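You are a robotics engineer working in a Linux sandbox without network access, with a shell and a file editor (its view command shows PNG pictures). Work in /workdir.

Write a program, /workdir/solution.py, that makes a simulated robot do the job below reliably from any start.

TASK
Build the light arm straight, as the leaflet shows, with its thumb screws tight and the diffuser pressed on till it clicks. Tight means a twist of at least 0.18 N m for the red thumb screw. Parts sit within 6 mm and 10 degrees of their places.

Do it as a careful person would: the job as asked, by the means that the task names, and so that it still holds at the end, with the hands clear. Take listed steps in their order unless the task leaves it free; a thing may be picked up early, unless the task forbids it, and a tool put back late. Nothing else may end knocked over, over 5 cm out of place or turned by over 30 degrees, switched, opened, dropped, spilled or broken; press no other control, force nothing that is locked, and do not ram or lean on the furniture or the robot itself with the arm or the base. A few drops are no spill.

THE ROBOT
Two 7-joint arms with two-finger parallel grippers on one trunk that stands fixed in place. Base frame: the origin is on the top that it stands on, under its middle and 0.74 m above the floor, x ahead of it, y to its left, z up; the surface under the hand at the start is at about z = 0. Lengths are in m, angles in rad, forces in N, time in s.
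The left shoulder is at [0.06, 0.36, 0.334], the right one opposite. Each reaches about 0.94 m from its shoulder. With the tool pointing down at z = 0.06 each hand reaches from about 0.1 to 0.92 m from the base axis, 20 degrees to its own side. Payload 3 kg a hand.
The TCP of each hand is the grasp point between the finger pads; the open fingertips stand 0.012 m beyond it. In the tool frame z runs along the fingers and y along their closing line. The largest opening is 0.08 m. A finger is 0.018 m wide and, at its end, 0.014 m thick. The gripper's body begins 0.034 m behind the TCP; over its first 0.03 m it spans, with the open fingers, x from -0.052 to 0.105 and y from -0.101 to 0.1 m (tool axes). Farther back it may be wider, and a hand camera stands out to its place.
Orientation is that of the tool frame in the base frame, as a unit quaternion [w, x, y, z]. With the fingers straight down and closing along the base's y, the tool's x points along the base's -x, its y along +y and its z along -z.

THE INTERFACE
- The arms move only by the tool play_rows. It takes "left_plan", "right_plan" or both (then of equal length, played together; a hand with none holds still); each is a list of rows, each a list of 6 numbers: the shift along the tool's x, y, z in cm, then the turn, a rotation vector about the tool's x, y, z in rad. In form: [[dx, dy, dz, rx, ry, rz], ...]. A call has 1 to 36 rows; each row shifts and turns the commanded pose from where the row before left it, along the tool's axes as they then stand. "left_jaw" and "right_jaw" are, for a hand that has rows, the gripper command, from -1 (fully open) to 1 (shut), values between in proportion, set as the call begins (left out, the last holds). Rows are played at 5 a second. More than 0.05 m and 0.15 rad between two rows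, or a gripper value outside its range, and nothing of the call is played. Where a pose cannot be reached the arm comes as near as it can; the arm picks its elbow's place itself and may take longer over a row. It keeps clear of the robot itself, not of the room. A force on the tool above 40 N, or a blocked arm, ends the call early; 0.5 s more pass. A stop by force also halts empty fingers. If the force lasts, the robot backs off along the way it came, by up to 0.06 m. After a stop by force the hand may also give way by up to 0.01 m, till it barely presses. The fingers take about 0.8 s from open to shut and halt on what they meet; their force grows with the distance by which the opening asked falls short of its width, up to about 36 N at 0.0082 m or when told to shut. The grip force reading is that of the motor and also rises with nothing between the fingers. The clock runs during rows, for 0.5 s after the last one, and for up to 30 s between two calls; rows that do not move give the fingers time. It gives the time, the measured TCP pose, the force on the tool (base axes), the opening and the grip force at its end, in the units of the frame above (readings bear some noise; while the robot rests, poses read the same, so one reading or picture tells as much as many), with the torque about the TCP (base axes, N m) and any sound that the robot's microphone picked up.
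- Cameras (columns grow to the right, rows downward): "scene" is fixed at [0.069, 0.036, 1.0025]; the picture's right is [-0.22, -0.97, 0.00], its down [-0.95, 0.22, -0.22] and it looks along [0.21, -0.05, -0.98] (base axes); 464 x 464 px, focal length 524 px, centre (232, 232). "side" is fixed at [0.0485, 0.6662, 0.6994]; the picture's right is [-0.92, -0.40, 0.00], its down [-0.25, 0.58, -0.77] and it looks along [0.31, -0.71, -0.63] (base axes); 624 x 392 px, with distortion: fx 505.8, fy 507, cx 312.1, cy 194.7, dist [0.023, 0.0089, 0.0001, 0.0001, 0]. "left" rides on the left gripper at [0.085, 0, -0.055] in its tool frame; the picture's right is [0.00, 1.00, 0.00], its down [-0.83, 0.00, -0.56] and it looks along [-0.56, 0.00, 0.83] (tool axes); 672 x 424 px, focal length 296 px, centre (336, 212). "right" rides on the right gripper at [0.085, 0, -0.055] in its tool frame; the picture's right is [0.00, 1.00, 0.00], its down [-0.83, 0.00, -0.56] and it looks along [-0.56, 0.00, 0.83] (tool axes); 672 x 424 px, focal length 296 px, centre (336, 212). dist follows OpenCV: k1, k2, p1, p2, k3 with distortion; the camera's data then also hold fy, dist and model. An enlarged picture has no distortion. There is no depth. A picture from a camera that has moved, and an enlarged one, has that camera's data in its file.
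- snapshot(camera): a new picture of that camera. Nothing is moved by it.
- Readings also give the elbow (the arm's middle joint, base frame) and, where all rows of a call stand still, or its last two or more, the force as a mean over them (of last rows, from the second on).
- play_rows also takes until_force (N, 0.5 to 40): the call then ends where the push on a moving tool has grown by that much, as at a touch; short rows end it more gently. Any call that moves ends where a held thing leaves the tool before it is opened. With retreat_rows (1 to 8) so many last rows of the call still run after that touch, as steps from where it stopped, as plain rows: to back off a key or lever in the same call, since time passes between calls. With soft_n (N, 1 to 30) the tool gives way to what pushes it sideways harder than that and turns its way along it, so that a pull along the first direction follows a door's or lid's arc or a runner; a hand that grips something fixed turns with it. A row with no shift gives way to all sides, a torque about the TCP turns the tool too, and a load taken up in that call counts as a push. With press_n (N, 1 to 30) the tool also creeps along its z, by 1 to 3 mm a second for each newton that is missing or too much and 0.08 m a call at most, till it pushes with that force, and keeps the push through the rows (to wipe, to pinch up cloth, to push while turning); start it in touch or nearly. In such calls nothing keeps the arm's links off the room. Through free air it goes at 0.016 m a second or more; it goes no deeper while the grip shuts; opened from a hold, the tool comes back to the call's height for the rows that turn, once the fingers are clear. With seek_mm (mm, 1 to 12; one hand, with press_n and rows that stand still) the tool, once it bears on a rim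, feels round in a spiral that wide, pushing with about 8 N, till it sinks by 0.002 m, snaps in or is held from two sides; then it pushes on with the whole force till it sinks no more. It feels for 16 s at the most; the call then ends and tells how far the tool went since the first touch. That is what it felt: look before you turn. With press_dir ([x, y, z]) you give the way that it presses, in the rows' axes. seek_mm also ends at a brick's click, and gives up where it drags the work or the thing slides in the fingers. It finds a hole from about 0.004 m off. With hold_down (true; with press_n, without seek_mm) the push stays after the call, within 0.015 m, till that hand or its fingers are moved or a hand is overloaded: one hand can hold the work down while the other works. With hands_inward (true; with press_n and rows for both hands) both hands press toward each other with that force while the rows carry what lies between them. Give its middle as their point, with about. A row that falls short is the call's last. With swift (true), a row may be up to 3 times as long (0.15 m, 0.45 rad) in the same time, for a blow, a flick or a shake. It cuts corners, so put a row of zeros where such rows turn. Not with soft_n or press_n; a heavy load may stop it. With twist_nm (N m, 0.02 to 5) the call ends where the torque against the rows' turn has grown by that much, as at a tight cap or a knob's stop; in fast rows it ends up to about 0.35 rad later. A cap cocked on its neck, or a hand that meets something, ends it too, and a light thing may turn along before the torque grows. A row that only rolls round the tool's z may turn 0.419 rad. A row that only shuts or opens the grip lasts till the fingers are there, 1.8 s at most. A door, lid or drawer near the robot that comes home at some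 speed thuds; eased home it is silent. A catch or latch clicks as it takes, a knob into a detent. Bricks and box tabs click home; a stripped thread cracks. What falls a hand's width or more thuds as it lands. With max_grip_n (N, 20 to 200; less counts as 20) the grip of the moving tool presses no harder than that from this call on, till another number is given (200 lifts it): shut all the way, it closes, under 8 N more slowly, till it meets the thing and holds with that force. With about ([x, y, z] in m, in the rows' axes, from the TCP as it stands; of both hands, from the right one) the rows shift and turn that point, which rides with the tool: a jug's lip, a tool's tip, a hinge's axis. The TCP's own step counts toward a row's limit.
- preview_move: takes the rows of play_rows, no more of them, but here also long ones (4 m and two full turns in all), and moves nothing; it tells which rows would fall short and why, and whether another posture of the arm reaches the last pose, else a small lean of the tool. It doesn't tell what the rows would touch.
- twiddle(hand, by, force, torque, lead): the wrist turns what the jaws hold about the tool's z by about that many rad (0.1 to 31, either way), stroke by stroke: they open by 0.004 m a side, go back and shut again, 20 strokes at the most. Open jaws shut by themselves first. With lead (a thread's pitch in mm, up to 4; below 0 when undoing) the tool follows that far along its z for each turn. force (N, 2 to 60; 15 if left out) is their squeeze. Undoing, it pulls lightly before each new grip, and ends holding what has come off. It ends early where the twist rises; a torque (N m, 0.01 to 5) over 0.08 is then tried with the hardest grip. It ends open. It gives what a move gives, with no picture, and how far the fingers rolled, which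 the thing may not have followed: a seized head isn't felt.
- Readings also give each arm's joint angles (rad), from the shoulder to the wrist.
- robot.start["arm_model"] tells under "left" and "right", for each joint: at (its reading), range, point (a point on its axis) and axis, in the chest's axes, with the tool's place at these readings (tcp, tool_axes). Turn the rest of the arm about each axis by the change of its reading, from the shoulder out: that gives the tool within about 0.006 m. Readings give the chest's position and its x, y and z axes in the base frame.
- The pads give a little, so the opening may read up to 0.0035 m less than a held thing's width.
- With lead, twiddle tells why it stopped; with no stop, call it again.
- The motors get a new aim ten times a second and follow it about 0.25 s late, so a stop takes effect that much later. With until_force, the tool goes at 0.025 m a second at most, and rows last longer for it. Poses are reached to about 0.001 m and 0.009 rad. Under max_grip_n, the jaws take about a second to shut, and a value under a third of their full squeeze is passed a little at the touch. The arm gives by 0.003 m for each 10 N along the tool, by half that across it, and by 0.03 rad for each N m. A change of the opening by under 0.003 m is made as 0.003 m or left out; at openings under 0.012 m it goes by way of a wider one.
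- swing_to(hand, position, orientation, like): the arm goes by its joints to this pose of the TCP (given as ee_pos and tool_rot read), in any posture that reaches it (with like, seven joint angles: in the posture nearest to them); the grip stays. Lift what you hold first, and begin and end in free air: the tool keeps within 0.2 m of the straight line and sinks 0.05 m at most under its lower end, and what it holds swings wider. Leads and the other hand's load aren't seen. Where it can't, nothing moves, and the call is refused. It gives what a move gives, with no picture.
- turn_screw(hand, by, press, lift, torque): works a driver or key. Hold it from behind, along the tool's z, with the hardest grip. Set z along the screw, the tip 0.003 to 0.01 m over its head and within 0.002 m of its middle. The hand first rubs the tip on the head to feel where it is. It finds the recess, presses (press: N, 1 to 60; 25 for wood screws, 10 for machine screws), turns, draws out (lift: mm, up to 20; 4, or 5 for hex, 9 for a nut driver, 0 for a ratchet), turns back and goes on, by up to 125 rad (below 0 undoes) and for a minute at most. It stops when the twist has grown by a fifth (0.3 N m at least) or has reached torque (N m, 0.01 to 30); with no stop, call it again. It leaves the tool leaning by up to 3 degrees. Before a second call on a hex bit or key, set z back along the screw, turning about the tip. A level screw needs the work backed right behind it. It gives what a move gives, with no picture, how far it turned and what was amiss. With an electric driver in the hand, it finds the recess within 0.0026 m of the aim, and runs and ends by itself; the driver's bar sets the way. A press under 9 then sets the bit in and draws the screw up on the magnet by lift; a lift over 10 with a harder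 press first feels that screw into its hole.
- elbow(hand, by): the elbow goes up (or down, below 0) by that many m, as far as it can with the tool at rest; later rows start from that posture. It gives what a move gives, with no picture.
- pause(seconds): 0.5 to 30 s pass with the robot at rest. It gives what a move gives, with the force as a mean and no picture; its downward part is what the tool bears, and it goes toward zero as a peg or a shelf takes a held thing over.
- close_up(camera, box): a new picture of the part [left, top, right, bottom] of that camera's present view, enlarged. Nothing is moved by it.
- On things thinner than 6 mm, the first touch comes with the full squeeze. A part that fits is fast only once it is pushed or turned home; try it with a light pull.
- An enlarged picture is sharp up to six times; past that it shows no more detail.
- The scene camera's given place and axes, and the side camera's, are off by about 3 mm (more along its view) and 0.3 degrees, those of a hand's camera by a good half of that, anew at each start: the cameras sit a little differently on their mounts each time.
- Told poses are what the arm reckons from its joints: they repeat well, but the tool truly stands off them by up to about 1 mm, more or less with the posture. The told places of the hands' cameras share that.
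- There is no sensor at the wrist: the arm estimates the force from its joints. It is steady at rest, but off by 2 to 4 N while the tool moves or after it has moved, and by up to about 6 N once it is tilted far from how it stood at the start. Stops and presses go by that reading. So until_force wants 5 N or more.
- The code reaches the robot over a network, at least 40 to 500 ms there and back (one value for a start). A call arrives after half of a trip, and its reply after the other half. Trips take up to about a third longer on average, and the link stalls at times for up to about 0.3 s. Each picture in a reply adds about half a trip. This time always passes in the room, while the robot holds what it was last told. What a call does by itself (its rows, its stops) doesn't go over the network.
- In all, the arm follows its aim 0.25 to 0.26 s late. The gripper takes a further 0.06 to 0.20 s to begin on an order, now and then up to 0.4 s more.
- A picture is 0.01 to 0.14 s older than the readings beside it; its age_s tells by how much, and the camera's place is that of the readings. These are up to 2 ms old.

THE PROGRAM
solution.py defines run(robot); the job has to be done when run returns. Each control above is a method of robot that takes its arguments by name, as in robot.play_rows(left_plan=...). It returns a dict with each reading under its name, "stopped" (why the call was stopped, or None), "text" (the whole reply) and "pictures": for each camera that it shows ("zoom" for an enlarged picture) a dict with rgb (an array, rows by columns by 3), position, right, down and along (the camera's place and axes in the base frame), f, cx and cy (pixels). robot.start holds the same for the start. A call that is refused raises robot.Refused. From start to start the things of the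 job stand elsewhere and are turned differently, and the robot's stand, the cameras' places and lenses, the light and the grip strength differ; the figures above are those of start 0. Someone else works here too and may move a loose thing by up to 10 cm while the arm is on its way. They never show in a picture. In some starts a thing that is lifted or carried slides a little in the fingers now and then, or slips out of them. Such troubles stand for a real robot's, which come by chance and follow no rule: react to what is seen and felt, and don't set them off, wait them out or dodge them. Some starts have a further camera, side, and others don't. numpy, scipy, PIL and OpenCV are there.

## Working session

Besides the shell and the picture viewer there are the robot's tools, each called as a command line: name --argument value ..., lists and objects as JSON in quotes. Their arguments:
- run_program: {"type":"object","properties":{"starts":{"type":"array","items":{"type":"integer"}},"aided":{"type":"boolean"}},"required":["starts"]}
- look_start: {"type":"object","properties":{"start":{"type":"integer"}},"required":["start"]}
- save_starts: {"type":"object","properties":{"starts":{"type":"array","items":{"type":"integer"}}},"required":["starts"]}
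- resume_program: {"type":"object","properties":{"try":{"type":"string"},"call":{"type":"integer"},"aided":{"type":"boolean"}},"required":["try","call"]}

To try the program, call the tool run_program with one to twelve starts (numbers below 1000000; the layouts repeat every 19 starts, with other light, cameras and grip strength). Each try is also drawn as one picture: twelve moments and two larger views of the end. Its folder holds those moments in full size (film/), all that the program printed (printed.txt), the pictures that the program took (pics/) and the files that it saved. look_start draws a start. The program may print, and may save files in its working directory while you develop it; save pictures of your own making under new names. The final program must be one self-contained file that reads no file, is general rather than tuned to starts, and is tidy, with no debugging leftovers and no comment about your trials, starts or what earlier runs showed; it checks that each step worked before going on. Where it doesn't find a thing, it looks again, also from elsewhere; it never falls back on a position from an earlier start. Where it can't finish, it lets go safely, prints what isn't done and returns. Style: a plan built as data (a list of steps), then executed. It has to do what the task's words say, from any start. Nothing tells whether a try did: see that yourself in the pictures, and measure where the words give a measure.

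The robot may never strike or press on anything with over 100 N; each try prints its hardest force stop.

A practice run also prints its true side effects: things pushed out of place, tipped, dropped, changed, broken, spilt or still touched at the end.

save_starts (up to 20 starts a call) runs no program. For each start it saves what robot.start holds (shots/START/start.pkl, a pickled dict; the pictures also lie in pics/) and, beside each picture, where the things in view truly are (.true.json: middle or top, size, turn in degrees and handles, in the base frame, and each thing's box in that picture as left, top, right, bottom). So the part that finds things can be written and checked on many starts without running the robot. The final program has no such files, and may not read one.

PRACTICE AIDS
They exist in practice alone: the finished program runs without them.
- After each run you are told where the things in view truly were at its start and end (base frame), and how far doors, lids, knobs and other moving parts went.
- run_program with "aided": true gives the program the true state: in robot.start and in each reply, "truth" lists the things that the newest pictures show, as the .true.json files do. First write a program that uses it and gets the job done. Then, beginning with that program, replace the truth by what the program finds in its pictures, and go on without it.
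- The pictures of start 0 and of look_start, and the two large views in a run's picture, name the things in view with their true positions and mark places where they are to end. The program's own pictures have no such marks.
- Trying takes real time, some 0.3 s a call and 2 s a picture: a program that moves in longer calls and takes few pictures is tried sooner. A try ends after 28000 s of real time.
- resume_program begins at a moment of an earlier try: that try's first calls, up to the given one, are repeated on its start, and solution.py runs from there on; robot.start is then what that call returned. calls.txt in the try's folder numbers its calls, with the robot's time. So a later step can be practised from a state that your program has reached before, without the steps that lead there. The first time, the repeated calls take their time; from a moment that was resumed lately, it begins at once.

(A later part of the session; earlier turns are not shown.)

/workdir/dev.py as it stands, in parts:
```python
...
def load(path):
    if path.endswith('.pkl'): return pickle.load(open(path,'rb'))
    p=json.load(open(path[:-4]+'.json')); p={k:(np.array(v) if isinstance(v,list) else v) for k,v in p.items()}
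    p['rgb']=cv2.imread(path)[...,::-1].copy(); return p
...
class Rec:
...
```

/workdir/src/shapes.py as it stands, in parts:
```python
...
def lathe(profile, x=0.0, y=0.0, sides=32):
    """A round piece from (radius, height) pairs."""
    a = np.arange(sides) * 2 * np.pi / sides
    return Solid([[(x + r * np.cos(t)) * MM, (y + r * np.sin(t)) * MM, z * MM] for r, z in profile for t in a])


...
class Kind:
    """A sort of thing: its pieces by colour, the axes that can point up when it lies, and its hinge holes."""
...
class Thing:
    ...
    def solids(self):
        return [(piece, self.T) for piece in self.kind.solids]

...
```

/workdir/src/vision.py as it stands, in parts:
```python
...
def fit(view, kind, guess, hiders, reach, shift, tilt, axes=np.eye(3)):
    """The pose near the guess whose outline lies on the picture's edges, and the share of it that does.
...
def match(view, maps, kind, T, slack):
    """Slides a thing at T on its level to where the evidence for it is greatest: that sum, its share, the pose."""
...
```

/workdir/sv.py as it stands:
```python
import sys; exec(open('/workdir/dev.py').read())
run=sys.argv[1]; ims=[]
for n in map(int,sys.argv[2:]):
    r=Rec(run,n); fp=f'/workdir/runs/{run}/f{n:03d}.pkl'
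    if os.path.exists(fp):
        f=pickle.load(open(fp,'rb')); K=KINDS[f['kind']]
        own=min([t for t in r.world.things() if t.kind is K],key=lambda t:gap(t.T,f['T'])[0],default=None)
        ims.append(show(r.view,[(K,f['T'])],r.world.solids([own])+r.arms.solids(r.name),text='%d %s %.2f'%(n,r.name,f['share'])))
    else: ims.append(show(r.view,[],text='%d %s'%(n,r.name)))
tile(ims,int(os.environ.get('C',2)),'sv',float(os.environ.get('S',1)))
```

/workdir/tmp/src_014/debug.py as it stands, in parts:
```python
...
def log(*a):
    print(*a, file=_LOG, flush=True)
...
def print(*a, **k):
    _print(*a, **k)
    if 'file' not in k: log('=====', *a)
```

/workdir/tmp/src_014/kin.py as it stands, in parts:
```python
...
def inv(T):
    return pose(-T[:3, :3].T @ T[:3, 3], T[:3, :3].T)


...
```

```bash
cd /workdir && cat fake.py; cat tmp/lay.py; python3 tmp/lay.py 2>/dev/null | cut -c1-260 | head -40
```

```text
"""Crude stand-in for the robot, to find crashes and planner gaps offline."""
import sys,os,json,glob,time
os.makedirs('/workdir/tmp/fk%s'%sys.argv[1],exist_ok=True); 
src=''.join(open(f'/workdir/src/{f}.py').read() for f in ('head','kin','shapes','vision','world','arms','eyes','grasps','job','debug'))
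os.chdir('/workdir/tmp/fk%s'%sys.argv[1]); open('s.py','w').write(src); exec(compile(src,os.path.abspath('s.py'),'exec'))
cv2.setNumThreads(1)
S=int(sys.argv[1]); rng=np.random.default_rng(S+int(os.environ.get('SEED',0))); SLIP=float(os.environ.get('SLIP',0)); MOVE=float(os.environ.get('MOVE',0))
KINDS={k.name:k for k in (BLUE,GOLD,LAMP,SCREW,DIFFUSER,GRIP)}
COL=dict(red=(170,30,25),blue=(25,70,150),gold=(190,150,30),dark=(35,35,38),white=(200,200,195),grey=(140,142,138)); COL[None]=(120,120,120)
class Fake:
    class Refused(Exception): pass
    def __init__(s):
        tr={}
        for f in glob.glob(f'/workdir/shots/{S%19}/pics/*.true.json'):
            for t in json.load(open(f))['things']: tr[(t['name'],tuple(t['centre']))]=t
        tr=list(tr.values()); g=[t for t in tr if t['name']=='hand grip'][0]; l=[t for t in tr if 'leaflet' in t['name']][0]
        w=s.w=World(); w.set_board(pose([g['centre'][0],g['centre'][1]-0.0525,0.008])@turn(z=-np.pi/2)); w.built=[Thing(GRIP,w.board.T)]
        w.leaflet=Thing(LEAFLET,pose([*l['centre'][:2],0])@turn(z=np.radians(l['yaw']+90))@pose([-0.0965,0,0]))
        for t in tr:
            K=KINDS.get(t['name'])
            if K not in COUNT: continue
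            p=np.array(t['centre']); p[2]=w.ground(p); yaw=np.radians(t['yaw'])
            if K is SCREW:
                if t['tilt']==0: T=min((w.board.T@h for h in HOLDER_SEATS),key=lambda T:np.linalg.norm(T[:2,3]-p[:2]))
                else: T=K.lying(K.ups[2 if t['tilt']>170 else 1 if t['tilt']<80 else 0],yaw+np.pi*rng.integers(2),p)
            else: T=K.lying(UP,yaw,p)
            P=apply(T,K.points); T=moved(T,-UP*min(0,(P[:,2]-w.ground(P)).min()))
            w.loose.append(Thing(K,T))
        s.q={'left':np.array([0.098,-0.487,0.016,2.506,0.01,1.122,0.11]),'right':np.array([0.248,0.281,0.075,1.829,-0.023,1.033,0.333])}
        s.T={h:tool_at(h,s.q[h]) for h in HANDS}; s.o=dict.fromkeys(HANDS,0.08); s.held={}; s.t=0; s.start=s.reply(); s.said=set()
    def reply(s,stopped=None):
        r=dict(stopped=stopped,text='',time_s=s.t)
        for h in HANDS:
            x,y,z,w=Rotation.from_matrix(s.T[h][:3,:3]).as_quat()
            r.update({h+'_ee_pos':s.T[h][:3,3].tolist(),h+'_tool_rot':[w,x,y,z],h+'_joint angles':s.q[h].tolist(),h+'_gripper_width':s.o[h],h+'_gripper_force':0,h+'_contact_force':[0,0,0]})
        return r
    def warn(s,m):
        if m[:30] not in s.said: print('!!! FAKE',m,'t=%.0f'%s.t)
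        s.said.add(m[:30])
    def set(s,h,T,like=None):
        Q=postures(h,T); like=s.q[h] if like is None else like
        if not len(Q): s.warn('unreachable'); return
        s.q[h]=Q[np.linalg.norm(Q-like,axis=1).argmin()]; s.T[h]=T
        if h in s.held: s.held[h][0].T=T@s.held[h][1]
        mine=s.held.get(h,[None])[0]
        for t in s.w.things():
            if t is not mine and np.linalg.norm(t.middle-T[:3,3])<0.25 and hand_distance(T,s.o[h],t.points)<0: s.warn(f'{h} hits {t.kind.name} {hand_distance(T,s.o[h],t.points)*1000:.1f}')
        P=hand_points(T,s.o[h])
        if s.w.leaflet.distance(P).min()<0: s.warn(f'{h} hits leaflet')
        if (P[:,2]-s.w.ground(P)).min()<0: s.warn(f'{h} hits ground')
        if hand_distance(s.T[OTHER[h]],s.o[OTHER[h]],P)<0: s.warn('hands collide')
    def pause(s,seconds): s.t+=seconds; return s.reply()
    def preview_move(s,**k): return dict(text='every row is in reach')
    def drop(s,t,spread=0.0):
        P=t.points; K=t.kind
        if K is SCREW and t.T[2,2]>0.95 and abs(t.T[2,3]-0.0585)<0.002: return
        if K is DIFFUSER and any(o.kind is LAMP and np.linalg.norm(o.T[:3,3]+0.014*UP-t.T[:3,3])<0.003 for o in s.w.loose): return
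        low=(P[:,2]-s.w.ground(P)).min()
        if low<0.002 and max(t.T[2,:3]@u for u in K.ups)>0.99 or K is SCREW and low<0.002 and abs(t.T[2,2])<0.4: t.T=moved(t.T,-low*UP); return
        for _ in range(200):
            p=t.middle+rng.normal(0,0.03,3); p[2]=s.w.ground(p); T=K.lying(K.ups[rng.integers(len(K.ups))],rng.uniform(0,7),p); n=Thing(K,T)
            if all(o is t or n.distance(o.points).min()>0.002 for o in s.w.things()) and abs(s.w.inside_board(p))>K.radius and s.w.leaflet.distance(n.points).min()>0.002: break
        t.T=T; print('--- FAKE: fell',K.name,desc(T))
    def swing_to(s,hand,position,orientation,like):
        w,x,y,z=orientation; T=pose(position,Rotation.from_quat([x,y,z,w]).as_matrix()); q0=s.q[hand]; s.t+=3
        for q in np.linspace(q0,like,6)[1:-1]: s.set(hand,tool_at(hand,q),q)
        if hand in s.held and rng.random()<SLIP:
            t=s.held.pop(hand)[0]; s.o[hand]=0; s.drop(t); return s.reply('the held thing left the tool')
        s.set(hand,T,np.array(like))
        if hand not in s.held and rng.random()<MOVE:
            t=min(s.w.loose,key=lambda t:np.linalg.norm(t.middle-T[:3,3]))
            if abs(apply(inv(s.w.board.T),t.middle)[1])>0.004 and all(t is not v[0] for v in s.held.values()): t.T=moved(t.T,0.01*UP); s.drop(t)
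        return s.reply()
    def play_rows(s,until_force=None,max_grip_n=None,**k):
        h='left' if 'left_plan' in k else 'right'; s.t+=0.5+0.2*len(k[h+'_plan'])
        assert len(k[h+'_plan'])<=36 and all(np.linalg.norm(r[:3])<=5 and np.linalg.norm(r[3:])<=0.15 for r in k[h+'_plan'])
        if h+'_jaw' in k:
            o=(1-k[h+'_jaw'])*0.04
            if o>s.o[h] and h in s.held:
                t=s.held.pop(h)[0]
                if not any(v[0] is t for v in s.held.values()): s.drop(t)
            elif o<s.o[h]:
                for t in s.w.loose:
                    P=apply(inv(s.T[h]),t.points); P=P[(np.abs(P-[0,0,0.003])<[0.009,s.o[h]/2,0.009]).all(1)]
                    if len(P)>3 and np.ptp(P[:,1])>o:
                        o=np.ptp(P[:,1]); 
                        if t.kind is SCREW and o<0.02 and o>0.0122:
                            ax=inv(s.T[h])[:3,:3]@t.T[:3,2]; c=apply(t.T,[0,0,-0.006]); t.T=pose(c,rot(s.T[h][:3,:3]@np.cross(ax,[0,np.sign(ax[1]),0])))@pose(-c)@t.T; o=0.012
                            P=apply(inv(s.T[h]),c[None])
                        t.T=moved(t.T,-s.T[h][:3,1]*(P[:,1].max()+P[:,1].min())/2); s.held[h]=(t,inv(s.T[h])@t.T)
            s.o[h]=o
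        for r in k[h+'_plan']:
            if not any(r): continue
            n=4 if until_force else 1; T0=s.T[h]
            for i in range(1,n+1):
                T=T0@pose(np.array(r[:3])/100*i/n,rot(np.array(r[3:])*i/n))
                if until_force and T[2,3]<s.T[h][2,3]-1e-4:
                    if h in s.held and len(s.held)==1:
                        t,H=s.held[h]; z=(T@H)[2,3]
                        if t.kind is SCREW and (T@H)[2,2]>0.95 and z<0.0583 or t.kind is DIFFUSER and z<0.0218 and abs(apply(inv(s.w.board.T),t.middle)[1])<0.004: return s.reply('force')
                    elif s.o[h]==0 and T[2,3]<0.0503: return s.reply('force')
                s.set(h,T)
        return s.reply()
    def twiddle(s,hand,by,torque,lead):
        t=min((t for t in s.w.loose if t.kind is SCREW),key=lambda t:np.linalg.norm(t.T[:3,3]-s.T[hand][:3,3])); s.t+=60
        d=min(0.0024,t.T[2,3]-0.0535); t.T=moved(t.T,-d*UP); s.o[hand]=0.0385; s.set(hand,moved(s.T[hand],-d*UP))
        return s.reply('the twist at the wrist rose to the torque asked for' if d<0.0024 else None)
    def shot(s,camera,box=None):
        if camera=='scene': C=frame([0.069,0.036,1.0025],[0.21,-0.05,-0.98],[-0.22,-0.97,0]); W,H,f=464,464,524
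        else: C=s.T[camera]@frame([0.085,0,-0.055],[-0.5625,0,0.8268],[0,1,0]); W,H,f=672,424,296
        cx,cy=W/2,H/2
        if box: k=W/(box[2]-box[0]); cx,cy,f=(cx-box[0])*k,(cy-box[1])*k,f*k
        pic=dict(position=C[:3,3],right=C[:3,0],down=C[:3,1],along=C[:3,2],f=f*2,cx=cx*2,cy=cy*2,rgb=np.zeros((2*H,2*W,3),np.uint8)); v=View(pic,C,1); im=pic['rgb']; im[:]=(95,120,138)
        def draw(P,c):
            d=v.local(P)[:,2]
            if d.max()<0.02: return
            if d.min()<0.02:
                a,b=P[d>=0.02],P[d<0.02]; da,db=d[d>=0.02][:,None,None],d[d<0.02][None,:,None]
                P=np.vstack([a,(a[:,None]+(b[None]-a[:,None])*(da-0.02)/(da-db)).reshape(-1,3)])
            fill(im,v.project(P),c)
        draw(apply(s.w.board.T,BOARD.corners),COL['grey']); draw(apply(s.w.leaflet.T,LEAFLET.corners),(175,172,165))
        items=[]
        for t in s.w.things():
            for col,ps in t.kind.layers.items():
                for p in ps: P=apply(t.T,p.corners); items.append((np.linalg.norm(t.middle-v.eye)+(0 if t.kind is not SCREW else -0.01),np.linalg.norm(P.mean(0)-v.eye),P,COL[col]))
        for h in HANDS:
            hs=hand_solids(s.T[h],s.o[h])
            for p,T in link_solids(h,s.q[h])*(h!=camera)+hs[:4 if h==camera else None]:
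                P=apply(T,p.corners); items.append((np.linalg.norm(P.mean(0)-v.eye)-0.004,0,P,(190,195,195)))
            for p in pads(s.o[h]).layers['dark']: P=apply(s.T[h],p.corners); items.append((np.linalg.norm(P.mean(0)-v.eye)-0.03*(h==camera and h not in s.held),0,P,COL['dark']))
        for _,_,P,c in sorted(items,key=lambda i:(-i[0],-i[1])): draw(P,c)
        pic.update(rgb=cv2.resize(im,(W,H),interpolation=cv2.INTER_AREA),f=f,cx=cx,cy=cy); return pic
    def snapshot(s,camera): return dict(pictures={camera:s.shot(camera)})
    def close_up(s,camera,box): return dict(pictures={'zoom':s.shot(camera,box)})
r=Fake(); t0=time.time(); run(r)
print('layout',S,'sim %.0f s, cpu %.0f s, %d views'%(r.t,time.time()-t0,_N['view']))
for t in r.w.loose: print('  ',t.kind.name,desc(inv(r.w.board.T)@t.T))
import json,glob,numpy as np
for s in range(19):
    T={}
    for f in glob.glob(f'shots/{s}/pics/*.true.json'):
        for t in json.load(open(f))['things']: T[(t['name'],tuple(t['centre']))]=t
    g=[t for t in T.values() if t['name']=='hand grip'][0]; l=[t for t in T.values() if 'leaflet' in t['name']][0]
    print(s,'grip',g['centre'][:2],g['yaw'],'leaf',l['centre'][:2],l['yaw'])
    for t in sorted(T.values(),key=lambda t:t['name']):
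        if t['name'] in('hand grip','screw holder') or 'leaflet' in t['name']: continue
        print('    %-8s'%t['name'].split()[-2 if 'arm' in t['name'] else -1],'%4d %4d %3d'%tuple(1000*np.array(t['centre'])),'yaw %4d tilt %3d'%(t['yaw'],t['tilt']),end=' |')
    print()
0 grip [0.365, 0.146] -90.0 leaf [0.628, 0.018] -90.0
    blue      274  220  17 yaw  -30 tilt   0 |    screw     420   87  21 yaw   48 tilt  90 |    screw     509  -37  13 yaw  -15 tilt  90 |    screw     263 -123  21 yaw -157 tilt  90 |    gold      283   -9  17 yaw   68 tilt   0 |    lamp      238  126  18 yaw
1 grip [0.365, 0.146] -90.0 leaf [0.616, 0.059] -86.0
    arm       345   30   8 yaw  -90 tilt   0 |    blue      265   77  17 yaw  138 tilt   0 |    screw     455   36  13 yaw   83 tilt  91 |    screw     390  -49  20 yaw  -22 tilt  90 |    screw     447 -300   9 yaw   -4 tilt  72 |    gold      283  -73  17 yaw
2 grip [0.365, 0.146] -90.0 leaf [0.578, 0.018] -90.0
    arm       345   30   8 yaw  -90 tilt   0 |    blue      232  262  17 yaw -108 tilt   0 |    screw     418   86  21 yaw -146 tilt  90 |    screw     414  154  21 yaw   46 tilt  90 |    screw     469 -237  13 yaw  -21 tilt  58 |    gold      380  -12  17 yaw
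3 grip [0.365, 0.196] -90.0 leaf [0.613, 0.111] -88.0
    arm       345   80   8 yaw  -90 tilt   0 |    blue      274  310  17 yaw -143 tilt   0 |    screw     380   50  21 yaw -174 tilt  90 |    screw     449  119  17 yaw   -8 tilt  71 |    screw     335 -139  17 yaw   97 tilt  72 |    gold      333   -5  17 yaw
4 grip [0.365, 0.046] -90.0 leaf [0.6, -0.042] -93.0
    arm       345  -70   8 yaw  -90 tilt   0 |    blue      269   44  17 yaw    7 tilt   0 |    screw     444  -68  21 yaw   47 tilt  90 |    screw     413   48  17 yaw  107 tilt  72 |    screw     455 -320  13 yaw   88 tilt  91 |    gold      324  -71  17 yaw
5 grip [0.365, 0.096] -90.0 leaf [0.606, -0.022] -87.0
    arm       345  -20   8 yaw  -90 tilt   0 |    blue      217  139  15 yaw   28 tilt  13 |    screw     403   91  21 yaw -107 tilt  90 |    screw     427   30  17 yaw   12 tilt  72 |    screw     321 -162  21 yaw  -82 tilt  90 |    gold      309  -12  17 yaw
6 grip [0.365, 0.196] -90.0 leaf [0.616, 0.062] -88.0
    arm       345   80   8 yaw  -90 tilt   0 |    blue      283  209  17 yaw  105 tilt   0 |    screw     486   22  12 yaw -153 tilt  90 |    screw     404  110  17 yaw  149 tilt  72 |    screw     358 -180  21 yaw  108 tilt  90 |    gold      309  -13  17 yaw
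7 grip [0.315, 0.096] -90.0 leaf [0.546, 0.009] -87.0
    arm       295  -20   8 yaw  -90 tilt   0 |    blue      292  213  17 yaw  -39 tilt   0 |    screw     397   79  21 yaw   82 tilt  90 |    screw     371  -12  21 yaw  119 tilt  90 |    screw     408 -286  13 yaw   99 tilt  91 |    gold      271   33  17 yaw
8 grip [0.365, 0.046] -90.0 leaf [0.615, -0.076] -86.0
    arm       345  -70   8 yaw  -90 tilt   0 |    blue      200  198   9 yaw  -85 tilt   0 |    screw     432  -11  17 yaw -139 tilt  72 |    screw     433 -150  36 yaw  -90 tilt   0 |    screw     382 -330  13 yaw   -1 tilt  91 |    gold      334  -68  17 yaw
9 grip [0.365, 0.146] -90.0 leaf [0.617, 0.04] -89.0
    arm       345   30   8 yaw  -90 tilt   0 |    blue      287  223  17 yaw   25 tilt   0 |    screw     487   10   9 yaw   22 tilt  72 |    screw     429   56  17 yaw -124 tilt  72 |    screw     371 -180  21 yaw   38 tilt  90 |    gold      312  -30  17 yaw
10 grip [0.365, 0.146] -90.0 leaf [0.611, -0.014] -95.0
    arm       345   30   8 yaw  -90 tilt   0 |    blue      135  186   9 yaw  113 tilt   0 |    screw     496   31  23 yaw    0 tilt 180 |    screw     364    1  31 yaw  -95 tilt 180 |    screw     226 -117  14 yaw -125 tilt  63 |    gold      300   49  17 yaw
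11 grip [0.315, 0.146] -90.0 leaf [0.571, 0.043] -87.0
    arm       295   30   8 yaw  -90 tilt   0 |    blue      194   70  17 yaw   10 tilt   0 |    screw     395  151  17 yaw   83 tilt  72 |    screw     459   10   9 yaw   -8 tilt  72 |    screw     159 -192   9 yaw  -28 tilt  72 |    gold      274  -40  17 yaw
12 grip [0.315, 0.096] -90.0 leaf [0.565, -0.063] -90.0
    arm       295  -20   8 yaw  -90 tilt   0 |    blue      401   90  17 yaw  129 tilt   0 |    screw     456  -26   9 yaw   10 tilt  72 |    screw     445  -66  23 yaw  -22 tilt 180 |    screw     338 -323  23 yaw  -91 tilt 180 |    gold      267    1  17 yaw
13 grip [0.365, 0.146] -90.0 leaf [0.603, 0.008] -90.0
    arm       345   30   8 yaw  -90 tilt   0 |    blue      254  131  17 yaw  -25 tilt   0 |    screw     418   75  21 yaw -128 tilt  90 |    screw     449  128  17 yaw    7 tilt  72 |    screw     517 -247  13 yaw  -64 tilt  90 |    gold      334  -32  17 yaw
14 grip [0.365, 0.146] -90.0 leaf [0.612, 0.084] -85.0
    arm       345   30   8 yaw  -90 tilt   0 |    blue      235  267  17 yaw   27 tilt   0 |    screw     421  152  17 yaw  112 tilt  72 |    screw     358  -23  31 yaw -126 tilt 180 |    screw     458 -301   9 yaw  -35 tilt  72 |    gold      277   77  17 yaw
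15 grip [0.365, 0.196] -90.0 leaf [0.59, 0.029] -89.0
    arm       345   80   8 yaw  -90 tilt   0 |    blue      245  -31  17 yaw -150 tilt   0 |    screw     433   44  36 yaw  -90 tilt   0 |    screw     408  100  21 yaw -124 tilt  90 |    screw     419 -189  13 yaw   -5 tilt  91 |    gold      354   34  17 yaw
16 grip [0.315, 0.196] -90.0 leaf [0.557, 0.12] -88.0
    arm       295   80   8 yaw  -90 tilt   0 |    blue      212  147  17 yaw  -81 tilt   0 |    screw     352  137  21 yaw   91 tilt  90 |    screw     432   68  13 yaw   33 tilt  90 |    screw     141 -238  12 yaw  -58 tilt  90 |    gold      236   35  17 yaw
17 grip [0.365, 0.146] -90.0 leaf [0.607, 0.057] -84.0
    arm       345   30   8 yaw  -90 tilt   0 |    blue      300  259  17 yaw  165 tilt   0 |    screw     426   35  21 yaw -111 tilt  90 |    screw     423   96  21 yaw  144 tilt  90 |    screw     195 -171  13 yaw -161 tilt  90 |    gold      328   13  17 yaw
18 grip [0.315, 0.196] -90.0 leaf [0.557, 0.077] -90.0
    arm       295   80   8 yaw  -90 tilt   0 |    blue      189  220  17 yaw   34 tilt   0 |    screw     406  192  13 yaw   81 tilt  91 |    screw     433  146  12 yaw  -15 tilt  90 |    screw     345 -248  13 yaw   47 tilt  90 |    gold      288   47  17 yaw
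```

```bash
cd /workdir && for r in 0 1; do grep -v " pause " runs/014_start$r/log.txt | tail -42 | cut -c1-230 | grep -v swing_to; echo; done; tail -5 runs/014_start1/calls.txt
```

```text
  view 199 left f 1101
     identify white diffuser 0.95 [ 301.61 -200.46    6.71] yaw -3.47 up [0.004 0.002 1.   ]
INSPECTED [0.5s cpu]
PICKING white diffuser goal: left tool [ 301.5 -200.5   22.8] z [ 0.  0. -1.] y [ 0.49 -0.87  0.  ] lean 0 open 62 cost 0.72 | grasp [ 0.   0.  16.1] z [ 0.  0. -1.] w 48.0 [1.9s cpu]
  1732.2 play_rows left {'left_plan': 1, 'left_jaw': -0.55} -> [ 301.7 -200.4  115.1] F[0.3, 1.6, 0.4] w 0.0619 gf 0  (1.1s)
  view 200 left f 1257
REFIT True white diffuser share 0.98 (1) [ 301.71 -200.41    6.94] yaw -3.44 up [0.013 0.006 1.   ] moved [0.03 0.03 0.22] 0.6deg [0.1s cpu]
  1734.9 play_rows left {'left_plan': 1} -> [ 301.3 -200.7  114.9] F[0.2, 2.0, 0.7] w 0.0619 gf 0  (1.0s)
  1739.4 play_rows left {'left_plan': 4, 'until_force': 10} -> [ 301.  -200.2   22.9] F[-1.4, 1.5, 0.2] w 0.0619 gf 0  (3.5s)
  1741.2 play_rows left {'left_plan': 1, 'left_jaw': 1.0, 'max_grip_n': 20} -> [ 301.8 -200.3   23. ] F[-2.0, 1.7, -0.1] w 0.0463 gf 18  (2.0s)
  1743.6 play_rows left {'left_plan': 8} -> [ 301.6 -200.1  114.8] F[-0.8, 1.7, -0.4] w 0.0463 gf 17  (3.6s)
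  view 201 left f 709
HELD True white diffuser share 0.80 (1) [ 302.32 -201.83  100.78] yaw -3.60 up [-0.015 -0.011  1.   ] moved [ 0.61 -1.59  2.07] 1.9deg hold [-0.48  1.67 14.03] axis [ 0.034  0.003 -0.999] [0.0s cpu]
FETCHED left tool [361.4 -77.5  35.9] z [ 0.02  0.03 -1.  ] y [ 0.88 -0.47  0.  ] lean 2 open 61 cost 0.39 | grasp [-0.9  1.4 14. ] z [ 0.03  0.02 -1.  ] w 46.8 [2.7s cpu]
  view 202 left f 945
REFIT True video lamp share 0.85 (1) [365.04 -80.65   8.36] yaw -91.21 up [-0.005  0.003  1.   ] moved [ 2.07 -2.44  0.5 ] 0.3deg [0.1s cpu]
  view 203 left f 689
HELD True white diffuser share 0.78 (1) [362.79 -78.56 100.95] yaw 28.61 up [0.    0.002 1.   ] moved [-0.42 -0.28 -0.02] 0.3deg hold [-0.94  1.42 14.03] axis [ 0.036  0.005 -0.999] [0.1s cpu]
  1756.0 play_rows left {'left_plan': 3, 'until_force': 10} -> [364.4 -79.1  46.4] F[-0.4, 1.7, 0.7] w 0.0463 gf 17  (6.6s)
  1757.7 play_rows left {'left_plan': 4, 'until_force': 8} -> [364.2 -79.7  38.4] F[-0.1, 1.3, 1.9] w 0.0463 gf 18  (5.0s)
         >> stopped in row 4 (left hand): the force on the tool changed by as much as was asked; the commanded pose now lies on the row's line, as far along as the tool got
         stopped: stopped in row 4 (left hand): the force on the tool changed by as much as was asked; the commanded pose now lies on the row's line, as far along as the tool got
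  1759.1 play_rows left {'left_plan': 1, 'left_jaw': -0.52} -> [364.2 -79.7  38.4] F[0.0, 1.0, 0.9] w 0.0614 gf 0  (3.9s)
  1761.3 play_rows left {'left_plan': 7} -> [363.8 -79.4 114.7] F[-0.8, 1.5, 0.6] w 0.0614 gf 0  (2.0s)
===== Done: set the diffuser on the lamp
  1767.9 play_rows right {'right_plan': 1, 'right_jaw': 1.0} -> [365.  -80.8 115.3] F[0.0, -1.7, -0.6] w 0.0000 gf 27  (0.9s)
  view 204 right f 1164
REFIT True white diffuser share 0.99 (1) [364.15 -78.    22.13] yaw 28.01 up [-0.005 -0.004  1.   ] moved [-1.13  2.83 -2.22] 0.8deg [0.1s cpu]
  1772.7 play_rows right {'right_plan': 3, 'until_force': 10} -> [365.2 -81.1  60. ] F[1.4, -3.0, -1.6] w 0.0000 gf 27  (2.7s)
  1774.8 play_rows right {'right_plan': 7, 'until_force': 32} -> [365.6 -80.5  50.5] F[0.0, -0.4, -0.8] w 0.0000 gf 27  (6.0s)
         >> heard: snap
         >> stopped in row 7 (right hand): the force on the tool changed by as much as was asked; the commanded pose now lies on the row's line, as far along as the tool got
         stopped: stopped in row 7 (right hand): the force on the tool changed by as much as was asked; the commanded pose now lies on the row's line, as far along as the tool got
  1776.8 play_rows right {'right_plan': 6} -> [364.8 -81.1 113.7] F[0.7, -1.2, -1.9] w 0.0000 gf 27  (3.8s)
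  view 205 right f 1186
REFIT True white diffuser share 0.99 (1) [364.05 -77.9   20.73] yaw 27.96 up [-0.005 -0.005  1.   ] moved [-0.1  0.1 -1.4] 0.0deg [0.1s cpu]
===== Done: press the diffuser on till it clicks

REFIT True white diffuser share 0.98 (1) [253.12   0.45   7.13] yaw -0.37 up [-0.008 -0.     1.   ] moved [ 3.05  0.86 -2.7 ] 10.6deg [0.1s cpu]
  1427.6 play_rows right {'right_plan': 1} -> [250.6  -0.1 115.3] F[-0.2, -0.5, 1.0] w 0.0626 gf 0  (1.0s)
PICKING white diffuser goal: left tool [253.3   0.5  23.2] z [-0.01 -0.   -1.  ] y [ 0.51 -0.86 -0.  ] lean 0 open 62 cost 0.77 | grasp [ 0.   0.  16.1] z [ 0.  0. -1.] w 48.0 [1.8s cpu]
  1437.4 play_rows left {'left_plan': 1, 'left_jaw': -0.55} -> [254.1  -0.  115.5] F[-1.2, -0.9, 0.2] w 0.0622 gf 0  (1.1s)
  view 134 left f 1269
REFIT True white diffuser share 0.95 (1) [254.35  -0.49   7.18] yaw -0.33 up [0.012 0.007 1.   ] moved [ 1.07 -1.    0.05] 1.2deg [0.1s cpu]
  1440.4 play_rows left {'left_plan': 1} -> [254.   -0.  115.6] F[-1.0, -1.1, -0.5] w 0.0622 gf 0  (0.9s)
  1445.0 play_rows left {'left_plan': 4, 'until_force': 10} -> [254.3  -0.1  23.5] F[-0.6, -1.9, 0.2] w 0.0622 gf 0  (3.6s)
  1446.7 play_rows left {'left_plan': 1, 'left_jaw': 1.0, 'max_grip_n': 20} -> [254.2   0.   23.6] F[-0.6, -1.9, 0.6] w 0.0466 gf 17  (1.8s)
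  1449.2 play_rows left {'left_plan': 8} -> [254.3   0.3 115.4] F[-1.4, -1.7, 0.6] w 0.0466 gf 17  (3.5s)
  view 135 left f 718
HELD True white diffuser share 0.82 (1) [254.71  -1.13 100.35] yaw -0.59 up [-0.018 -0.014  1.   ] moved [ 0.35 -1.28  1.15] 2.1deg hold [-0.62  1.3  14.94] axis [ 0.037 -0.003 -0.999] [0.1s cpu]
FETCHED left tool [361.  -77.4  37.3] z [-0.    0.04 -1.  ] y [ 1.    0.01 -0.  ] lean 2 open 61 cost 0.36 | grasp [-0.6  1.1 15. ] z [ 0.03  0.02 -1.  ] w 47.1 [2.9s cpu]
  view 136 left f 891
REFIT True video lamp share 0.87 (1) [364.83 -77.56   8.68] yaw -90.07 up [-0.004 -0.     1.   ] moved [ 2.48 -0.16  0.31] 0.4deg [0.1s cpu]
  view 137 left f 702
HELD True white diffuser share 0.80 (1) [362.6  -77.94 100.91] yaw 59.26 up [ 0.003 -0.001  1.   ] moved [-0.18 -0.49  0.66] 0.3deg hold [-1.07  1.13 14.26] axis [ 0.035 -0.005 -0.999] [0.1s cpu]
  1461.8 play_rows left {'left_plan': 3, 'until_force': 10} -> [363.8 -77.1  47. ] F[-2.5, -1.2, 0.2] w 0.0466 gf 18  (5.6s)
  1463.7 play_rows left {'left_plan': 4, 'until_force': 8} -> [364.  -77.7  39. ] F[-1.5, -1.4, 2.0] w 0.0466 gf 18  (5.3s)
         >> stopped in row 4 (left hand): the force on the tool changed by as much as was asked; the commanded pose now lies on the row's line, as far along as the tool got
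         stopped: stopped in row 4 (left hand): the force on the tool changed by as much as was asked; the commanded pose now lies on the row's line, as far along as the tool got
  1465.0 play_rows left {'left_plan': 1, 'left_jaw': -0.5275000000000001} -> [364.2 -76.5  39.2] F[-1.3, -2.2, 0.9] w 0.0616 gf 0  (3.7s)
  1467.3 play_rows left {'left_plan': 7} -> [363.9 -76.8 115. ] F[-0.7, -1.6, 0.7] w 0.0616 gf 0  (2.1s)
===== Done: set the diffuser on the lamp
  1473.9 play_rows right {'right_plan': 1, 'right_jaw': 1.0} -> [365.1 -77.6 114.8] F[0.4, -1.3, -1.1] w 0.0000 gf 22  (1.4s)
  view 138 right f 1151
REFIT True white diffuser share 0.98 (1) [362.89 -76.83  22.41] yaw 59.62 up [-0.01  0.    1.  ] moved [-2.16  1.5  -2.3 ] 0.8deg [0.1s cpu]
  1478.8 play_rows right {'right_plan': 3, 'until_force': 10} -> [364.6 -77.8  60.3] F[0.6, -1.1, 0.3] w 0.0000 gf 22  (2.8s)
  1481.2 play_rows right {'right_plan': 7, 'until_force': 32} -> [365.1 -77.3  50.5] F[-0.4, -2.2, 4.6] w 0.0000 gf 21  (5.8s)
         >> heard: snap
         >> stopped in row 7 (right hand): the force on the tool changed by as much as was asked; the commanded pose now lies on the row's line, as far along as the tool got
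         stopped: stopped in row 7 (right hand): the force on the tool changed by as much as was asked; the commanded pose now lies on the row's line, as far along as the tool got
  1483.3 play_rows right {'right_plan': 6} -> [364.2 -78.  114.3] F[0.3, -0.4, -0.3] w 0.0000 gf 22  (4.4s)
  view 139 right f 1164
REFIT True white diffuser share 0.99 (1) [362.73 -76.81  21.  ] yaw 59.70 up [-0.01  0.    1.  ] moved [-0.16  0.02 -1.41] 0.1deg [0.1s cpu]
===== Done: press the diffuser on till it clicks

623 1481.2 s play_rows
624 1483.3 s play_rows
625 1484.6 s pause
626 1484.9 s close_up
627 1488.0 s swing_to
```

```bash
cd /workdir && C=2 S=1 python3 sv.py 014_start0 201 203 109 204; grep CALIB runs/014_start*/log.txt; grep -h "^HELD" runs/014_start[01]/log.txt | grep -v screw | sed -E 's/\(1\).*hold/hold/' | cut -c1-120
```

```text
runs/014_start0/log.txt:CALIBRATED left [-0.91  0.5  -0.25] [-0.9  0.   0.4] [0.1s cpu]
runs/014_start0/log.txt:CALIBRATED right [-0.63  0.32  1.04] [-1.2  0.   0.4] [0.1s cpu]
runs/014_start1/log.txt:CALIBRATED left [ 2.25 -0.63  0.43] [-1.2  0.1  0.7] [0.1s cpu]
runs/014_start1/log.txt:CALIBRATED right [-2.69 -0.46 -0.37] [ 2.   0.  -1.6] [0.1s cpu]
runs/014_start15/log.txt:CALIBRATED left [ 0.23 -0.25 -0.88] [-0.   0.1  0.1] [0.1s cpu]
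runs/014_start15/log.txt:CALIBRATED right [ 2.43  0.56 -1.6 ] [ 1.1  0.1 -0.6] [0.1s cpu]
runs/014_start8/log.txt:CALIBRATED left [ 1.01 -0.8  -0.35] [ 1.3  0.1 -1.1] [0.1s cpu]
runs/014_start8/log.txt:CALIBRATED right [ 1.54  1.19 -2.94] [-2.2  0.   1.5] [0.1s cpu]
HELD True long blue arm share 0.89 hold [ 0.45 -0.14 16.46] axis [ 0.009 -0.005 -1.   ] [0.1s cpu]
HELD True long blue arm share 0.87 hold [ 0.93  0.18 16.36] axis [ 0.011 -0.011 -1.   ] [0.1s cpu]
HELD True short gold arm share 0.84 hold [ 1.03 -1.02 14.93] axis [ 0.001 -0.003 -1.   ] [0.1s cpu]
HELD True short gold arm share 0.84 hold [ 0.77  0.31 15.18] axis [ 0.004  0.004 -1.   ] [0.1s cpu]
HELD True video lamp share 0.79 hold [ 0.84 -1.06 14.84] axis [-0.006  0.002 -1.   ] [0.1s cpu]
HELD True video lamp share 0.77 hold [ 0.43  0.3  15.29] axis [-0.008  0.003 -1.   ] [0.1s cpu]
HELD True video lamp share 0.71 hold [-0.12  1.15 13.81] axis [ 0.002 -0.002 -1.   ] [0.1s cpu]
HELD True video lamp share 0.72 hold [-0.05  0.8  13.8 ] axis [ 0.005 -0.002 -1.   ] [0.1s cpu]
HELD True white diffuser share 0.80 hold [-0.48  1.67 14.03] axis [ 0.034  0.003 -0.999] [0.0s cpu]
HELD True white diffuser share 0.78 hold [-0.94  1.42 14.03] axis [ 0.036  0.005 -0.999] [0.1s cpu]
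HELD True long blue arm share 0.88 hold [ 0.65  0.1  13.74] axis [-0.006 -0.004 -1.   ] [0.1s cpu]
HELD True long blue arm share 0.89 hold [-0.77  1.03 13.33] axis [-0.008  0.003 -1.   ] [0.1s cpu]
HELD True short gold arm share 0.86 hold [-0.02  0.54 13.73] axis [ 0.006  0.007 -1.   ] [0.1s cpu]
HELD True short gold arm share 0.88 hold [-1.35  0.81 13.77] axis [ 0.002  0.001 -1.   ] [0.1s cpu]
HELD True white diffuser share 0.82 hold [-0.34  1.16 13.51] axis [ 0.036 -0.004 -0.999] [0.1s cpu]
HELD True white diffuser share 0.82 hold [-0.19  1.38 13.45] axis [ 0.036 -0.005 -0.999] [0.1s cpu]
HELD True video lamp share 0.91 hold [ 0.56 -0.09 13.73] axis [ 0.005 -0.006 -1.   ] [0.1s cpu]
HELD True video lamp share 0.87 hold [-1.16  1.19 13.84] axis [ 0.004 -0.006 -1.   ] [0.1s cpu]
HELD True white diffuser share 0.82 hold [-0.62  1.3  14.94] axis [ 0.037 -0.003 -0.999] [0.1s cpu]
HELD True white diffuser share 0.80 hold [-1.07  1.13 14.26] axis [ 0.035 -0.005 -0.999] [0.1s cpu]
```

View /workdir/tmp/sv.png

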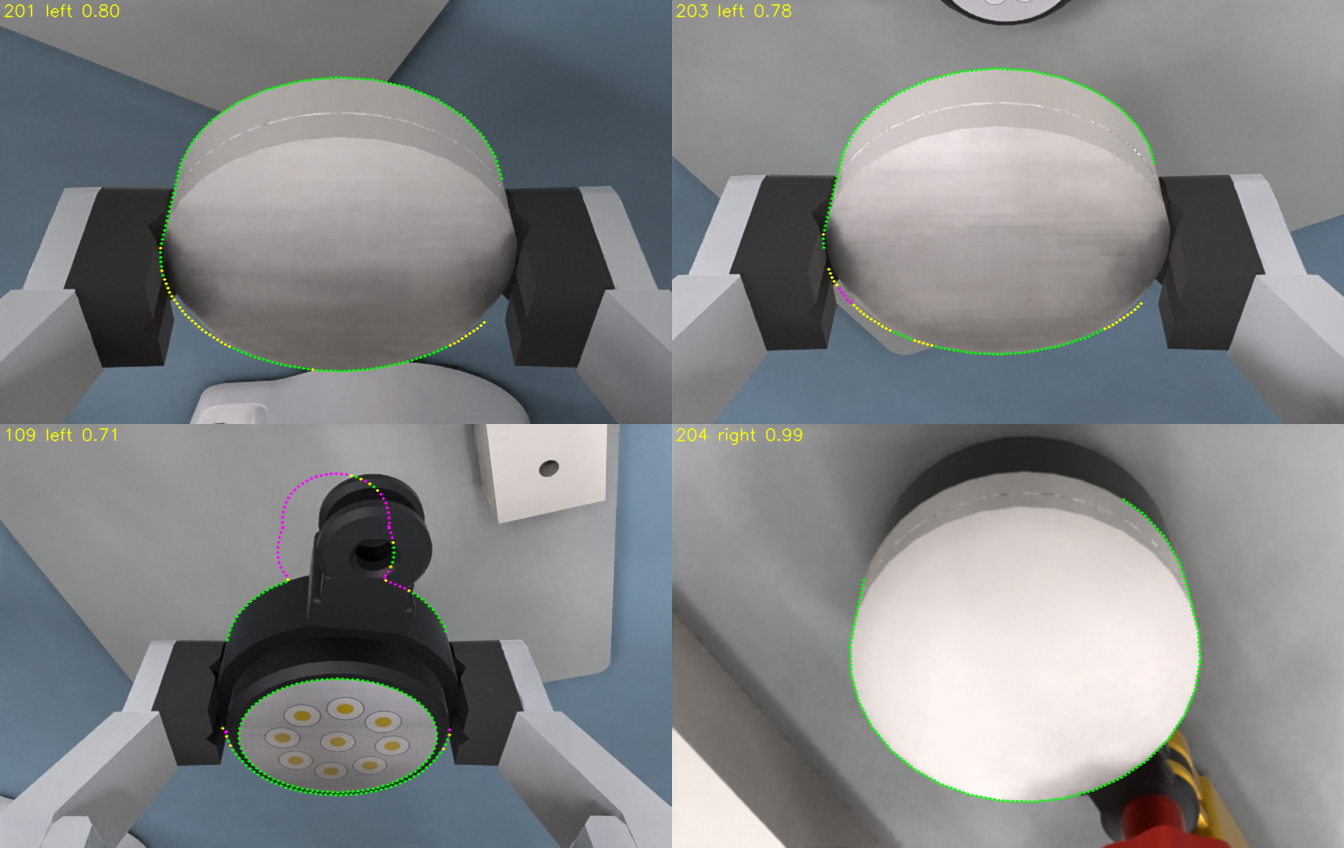

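```bash
cd /workdir && cat > tmp/p2.py <<'E'
exec(open('/workdir/dev.py').read())
import re
recs=[]
for run in ('014_start0','014_start1'):
    L=open(f'/workdir/runs/{run}/log.txt').read().split('\n'); n=0
    for l in L:
        m=re.match(r'  view (\d+)',l)
        if m: n=int(m[1])
        if l.startswith('HELD') and 'diffuser' in l: recs.append((Rec(run,n),pickle.load(open(f'/workdir/runs/{run}/f{n:03d}.pkl','rb'))))
for R in (24,):
 for h1 in (9,10,11,12):
  for h2 in (14,15,16,17):
   for p in (2,1.3):
    K=Kind('d',{'white':[lathe([(R,0)]+[(max(r,0.1),h2-(h2-h1)*(r/R)**p) for r in (R,20,14,7,0)],sides=48)]})
    out=[]
    for r,f in recs:
        T,s=fit(r.view,K,f['T'],r.arms.solids(r.name),*f['terms']); H=inv(r.tool)@T
        out.append([s,H[0,3]*1e3,H[2,3]*1e3,np.degrees(H[0,2])])
    print(R,h1,h2,p,np.round(np.mean(out,0),2))
E
OMP_NUM_THREADS=1 python3 tmp/p2.py; grep -h "PICKING white" runs/014_start[01]/log.txt | cut -c1-200
```

```text
24 9 14 2 [ 0.82 -0.76 12.9   5.45]
24 9 14 1.3 [ 0.82 -0.76 12.9   5.45]
24 9 15 2 [ 0.81 -0.76 12.89  5.45]
24 9 15 1.3 [ 0.81 -0.76 12.89  5.45]
24 9 16 2 [ 0.81 -0.75 12.88  5.43]
24 9 16 1.3 [ 0.81 -0.75 12.88  5.43]
24 9 17 2 [ 0.81 -0.76 12.89  5.44]
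24 9 17 1.3 [ 0.81 -0.76 12.89  5.44]
24 10 14 2 [ 0.8  -0.82 13.49  4.04]
24 10 14 1.3 [ 0.8  -0.82 13.49  4.04]
24 10 15 2 [ 0.8  -0.83 13.5   4.05]
24 10 15 1.3 [ 0.8  -0.83 13.5   4.05]
24 10 16 2 [ 0.8  -0.82 13.49  4.04]
24 10 16 1.3 [ 0.8  -0.82 13.49  4.04]
24 10 17 2 [ 0.8  -0.81 13.48  4.03]
24 10 17 1.3 [ 0.8  -0.81 13.48  4.03]
24 11 14 2 [ 0.8  -0.78 14.01  2.53]
24 11 14 1.3 [ 0.8  -0.78 14.01  2.53]
24 11 15 2 [ 0.8  -0.78 14.    2.53]
24 11 15 1.3 [ 0.8  -0.78 14.    2.53]
24 11 16 2 [ 0.8  -0.77 14.    2.52]
24 11 16 1.3 [ 0.8  -0.77 14.    2.52]
24 11 17 2 [ 0.8  -0.78 14.01  2.53]
24 11 17 1.3 [ 0.8  -0.78 14.01  2.53]
24 12 14 2 [ 0.79 -0.9  14.65  1.17]
24 12 14 1.3 [ 0.79 -0.9  14.65  1.17]
24 12 15 2 [ 0.79 -0.9  14.65  1.17]
24 12 15 1.3 [ 0.79 -0.9  14.65  1.17]
24 12 16 2 [ 0.79 -0.9  14.65  1.17]
24 12 16 1.3 [ 0.79 -0.9  14.65  1.17]
24 12 17 2 [ 0.79 -0.9  14.65  1.17]
24 12 17 1.3 [ 0.79 -0.9  14.65  1.17]
PICKING white diffuser goal: left tool [ 301.5 -200.5   22.8] z [ 0.  0. -1.] y [ 0.49 -0.87  0.  ] lean 0 open 62 cost 0.72 | grasp [ 0.   0.  16.1] z [ 0.  0. -1.] w 48.0 [1.9s cpu]
PICKING white diffuser aside: left tool [ 346.  -135.6   23.3] z [ 0.  0. -1.] y [ 0.85 -0.53 -0.  ] lean 0 open 62 cost 0.67 | grasp [ 0.   0.  16.1] z [ 0.  0. -1.] w 48.0 [0.7s cpu]
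PICKING white diffuser goal: right tool [250.6  -0.4  23.7] z [-0. -0. -1.] y [-0.06  1.    0.  ] lean 0 open 62 cost 0.45 | grasp [ 1.4  0.  13.7] z [-0.17 -0.   -0.98] w 48.0 [0.2s cpu]
PICKING white diffuser goal: left tool [253.3   0.5  23.2] z [-0.01 -0.   -1.  ] y [ 0.51 -0.86 -0.  ] lean 0 open 62 cost 0.77 | grasp [ 0.   0.  16.1] z [ 0.  0. -1.] w 48.0 [1.8s cpu]
```

```bash
cd /workdir && cat > tmp/p2.py <<'E'
exec(open('/workdir/dev.py').read())
import re
recs=[];free=[]
for run in ('014_start0','014_start1'):
    L=open(f'/workdir/runs/{run}/log.txt').read().split('\n'); n=0
    for l in L:
        m=re.match(r'  view (\d+)',l)
        if m: n=int(m[1])
        if l.startswith('HELD') and 'diffuser' in l: recs.append((Rec(run,n),pickle.load(open(f'/workdir/runs/{run}/f{n:03d}.pkl','rb'))))
        if l.startswith('REFIT') and 'diffuser' in l: free.append((Rec(run,n),pickle.load(open(f'/workdir/runs/{run}/f{n:03d}.pkl','rb'))))
def ev(R,h0,r1,h1):
    K=Kind('d',{'white':[lathe([(R,0),(R,h0),(r1,h1),(14,(h1+2*16)/3),(0.1,16)],sides=48)]})
    out=[];o2=[]
    for r,f in recs[::2]:
        T,s=fit(r.view,K,f['T'],r.arms.solids(r.name),*f['terms']); H=inv(r.tool)@T
        out.append([s,H[0,3]*1e3,H[2,3]*1e3,np.degrees(H[0,2])])
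    for r,f in free[:4]:
        T,s=fit(r.view,K,f['T'],[],*f['terms']); o2.append([s,T[2,3]*1e3])
    return np.mean(out,0),np.mean(o2,0)
for h0 in (6,8,10):
 for r1 in (23.5,23,22,21):
  for h1 in (11,12,13):
    a,b=ev(24,h0,r1,h1); print(h0,r1,h1,np.round(a,2),np.round(b,2))
E
OMP_NUM_THREADS=1 python3 tmp/p2.py | sort -k4 -r | head -14
```

```text
10 22 13 [ 0.93 -0.76 14.69  1.34] [ 0.91 15.11]
8 22 12 [ 0.93 -0.47 13.86  2.69] [ 0.69 15.86]
8 22 13 [ 0.92 -0.76 14.7   1.35] [ 0.68 14.91]
6 22 13 [ 0.92 -0.74 14.68  1.32] [ 0.67 14.89]
10 22 12 [ 0.92 -0.52 13.89  2.72] [ 0.95 15.15]
10 21 13 [ 0.92 -0.42 14.05  1.97] [ 0.95 15.15]
6 22 12 [ 0.92 -0.39 13.79  2.58] [ 0.65 15.77]
8 21 13 [ 0.9  -0.24 13.9   1.77] [ 0.76 16.37]
6 21 13 [ 0.88 -0.2  13.87  1.73] [ 0.64 16.22]
6 22 11 [ 0.88  0.28 12.69  3.49] [ 0.62 16.38]
10 23 11 [ 0.87 -0.66 13.79  3.45] [ 0.95 15.15]
8 23 11 [ 0.87 -0.55 13.71  3.36] [ 0.74 15.57]
6 23 11 [ 0.87 -0.53 13.7   3.34] [ 0.69 15.48]
10 23 12 [ 0.86 -0.69 14.39  1.93] [ 0.89 14.89]
```

```bash
cd /workdir && sed -i 's/^for h0 in .*/for h0 in (10,10.6,11.2):/; s/^ for r1 in .*/ for r1 in (22.3,21.7,21,20):/; s/^  for h1 in .*/  for h1 in (12.5,13,13.5,14):/' tmp/p2.py && OMP_NUM_THREADS=1 python3 tmp/p2.py | sort -k4 -r | awk '$5>0.88' | head -24
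```

```text
10.6 21 14 [ 0.97 -0.71 14.9   0.6 ] [ 0.97 14.56]
10.6 21.7 13.5 [ 0.95 -0.83 14.95  0.88] [ 0.97 14.55]
10 21 14 [ 0.95 -0.71 14.9   0.59] [ 0.95 15.12]
10 21.7 13 [ 0.95 -0.68 14.52  1.55] [ 0.95 15.14]
10 21.7 12.5 [ 0.95 -0.52 14.09  2.21] [ 0.95 15.15]
11.2 21 14 [ 0.94 -0.74 14.93  0.62] [ 0.97 13.97]
10.6 21.7 13 [ 0.94 -0.73 14.56  1.61] [ 0.97 14.56]
10.6 21 13.5 [ 0.94 -0.61 14.51  1.33] [ 0.97 14.56]
10 21 13.5 [ 0.94 -0.51 14.43  1.23] [ 0.95 15.15]
11.2 21.7 13.5 [ 0.93 -0.85 14.97  0.9 ] [ 0.97 13.97]
10 21.7 13.5 [ 0.93 -0.83 14.95  0.88] [ 0.89 15.1 ]
11.2 21.7 14 [ 0.92 -0.96 15.37  0.2 ] [ 0.97 13.97]
10 22.3 12.5 [ 0.92 -0.72 14.47  1.83] [ 0.93 15.12]
10 21 13 [ 0.92 -0.42 14.05  1.97] [ 0.95 15.15]
10 21.7 14 [ 0.91 -0.95 15.36  0.19] [ 0.81 14.76]
10.6 21.7 14 [ 0.91 -0.92 15.33  0.15] [ 0.92 14.53]
10.6 22.3 12.5 [ 0.91 -0.78 14.52  1.89] [ 0.97 14.56]
10.6 22.3 13 [ 0.9  -0.81 14.84  1.11] [ 0.95 14.55]
10 22.3 13 [ 0.89 -0.78 14.82  1.08] [ 0.86 14.83]
11.2 21.7 13 [ 0.89 -0.68 14.52  1.55] [ 0.97 13.97]
11.2 21 13.5 [ 0.89 -0.63 14.53  1.35] [ 0.97 13.97]
10.6 21.7 12.5 [ 0.89 -0.52 14.08  2.2 ] [ 0.97 14.56]
```

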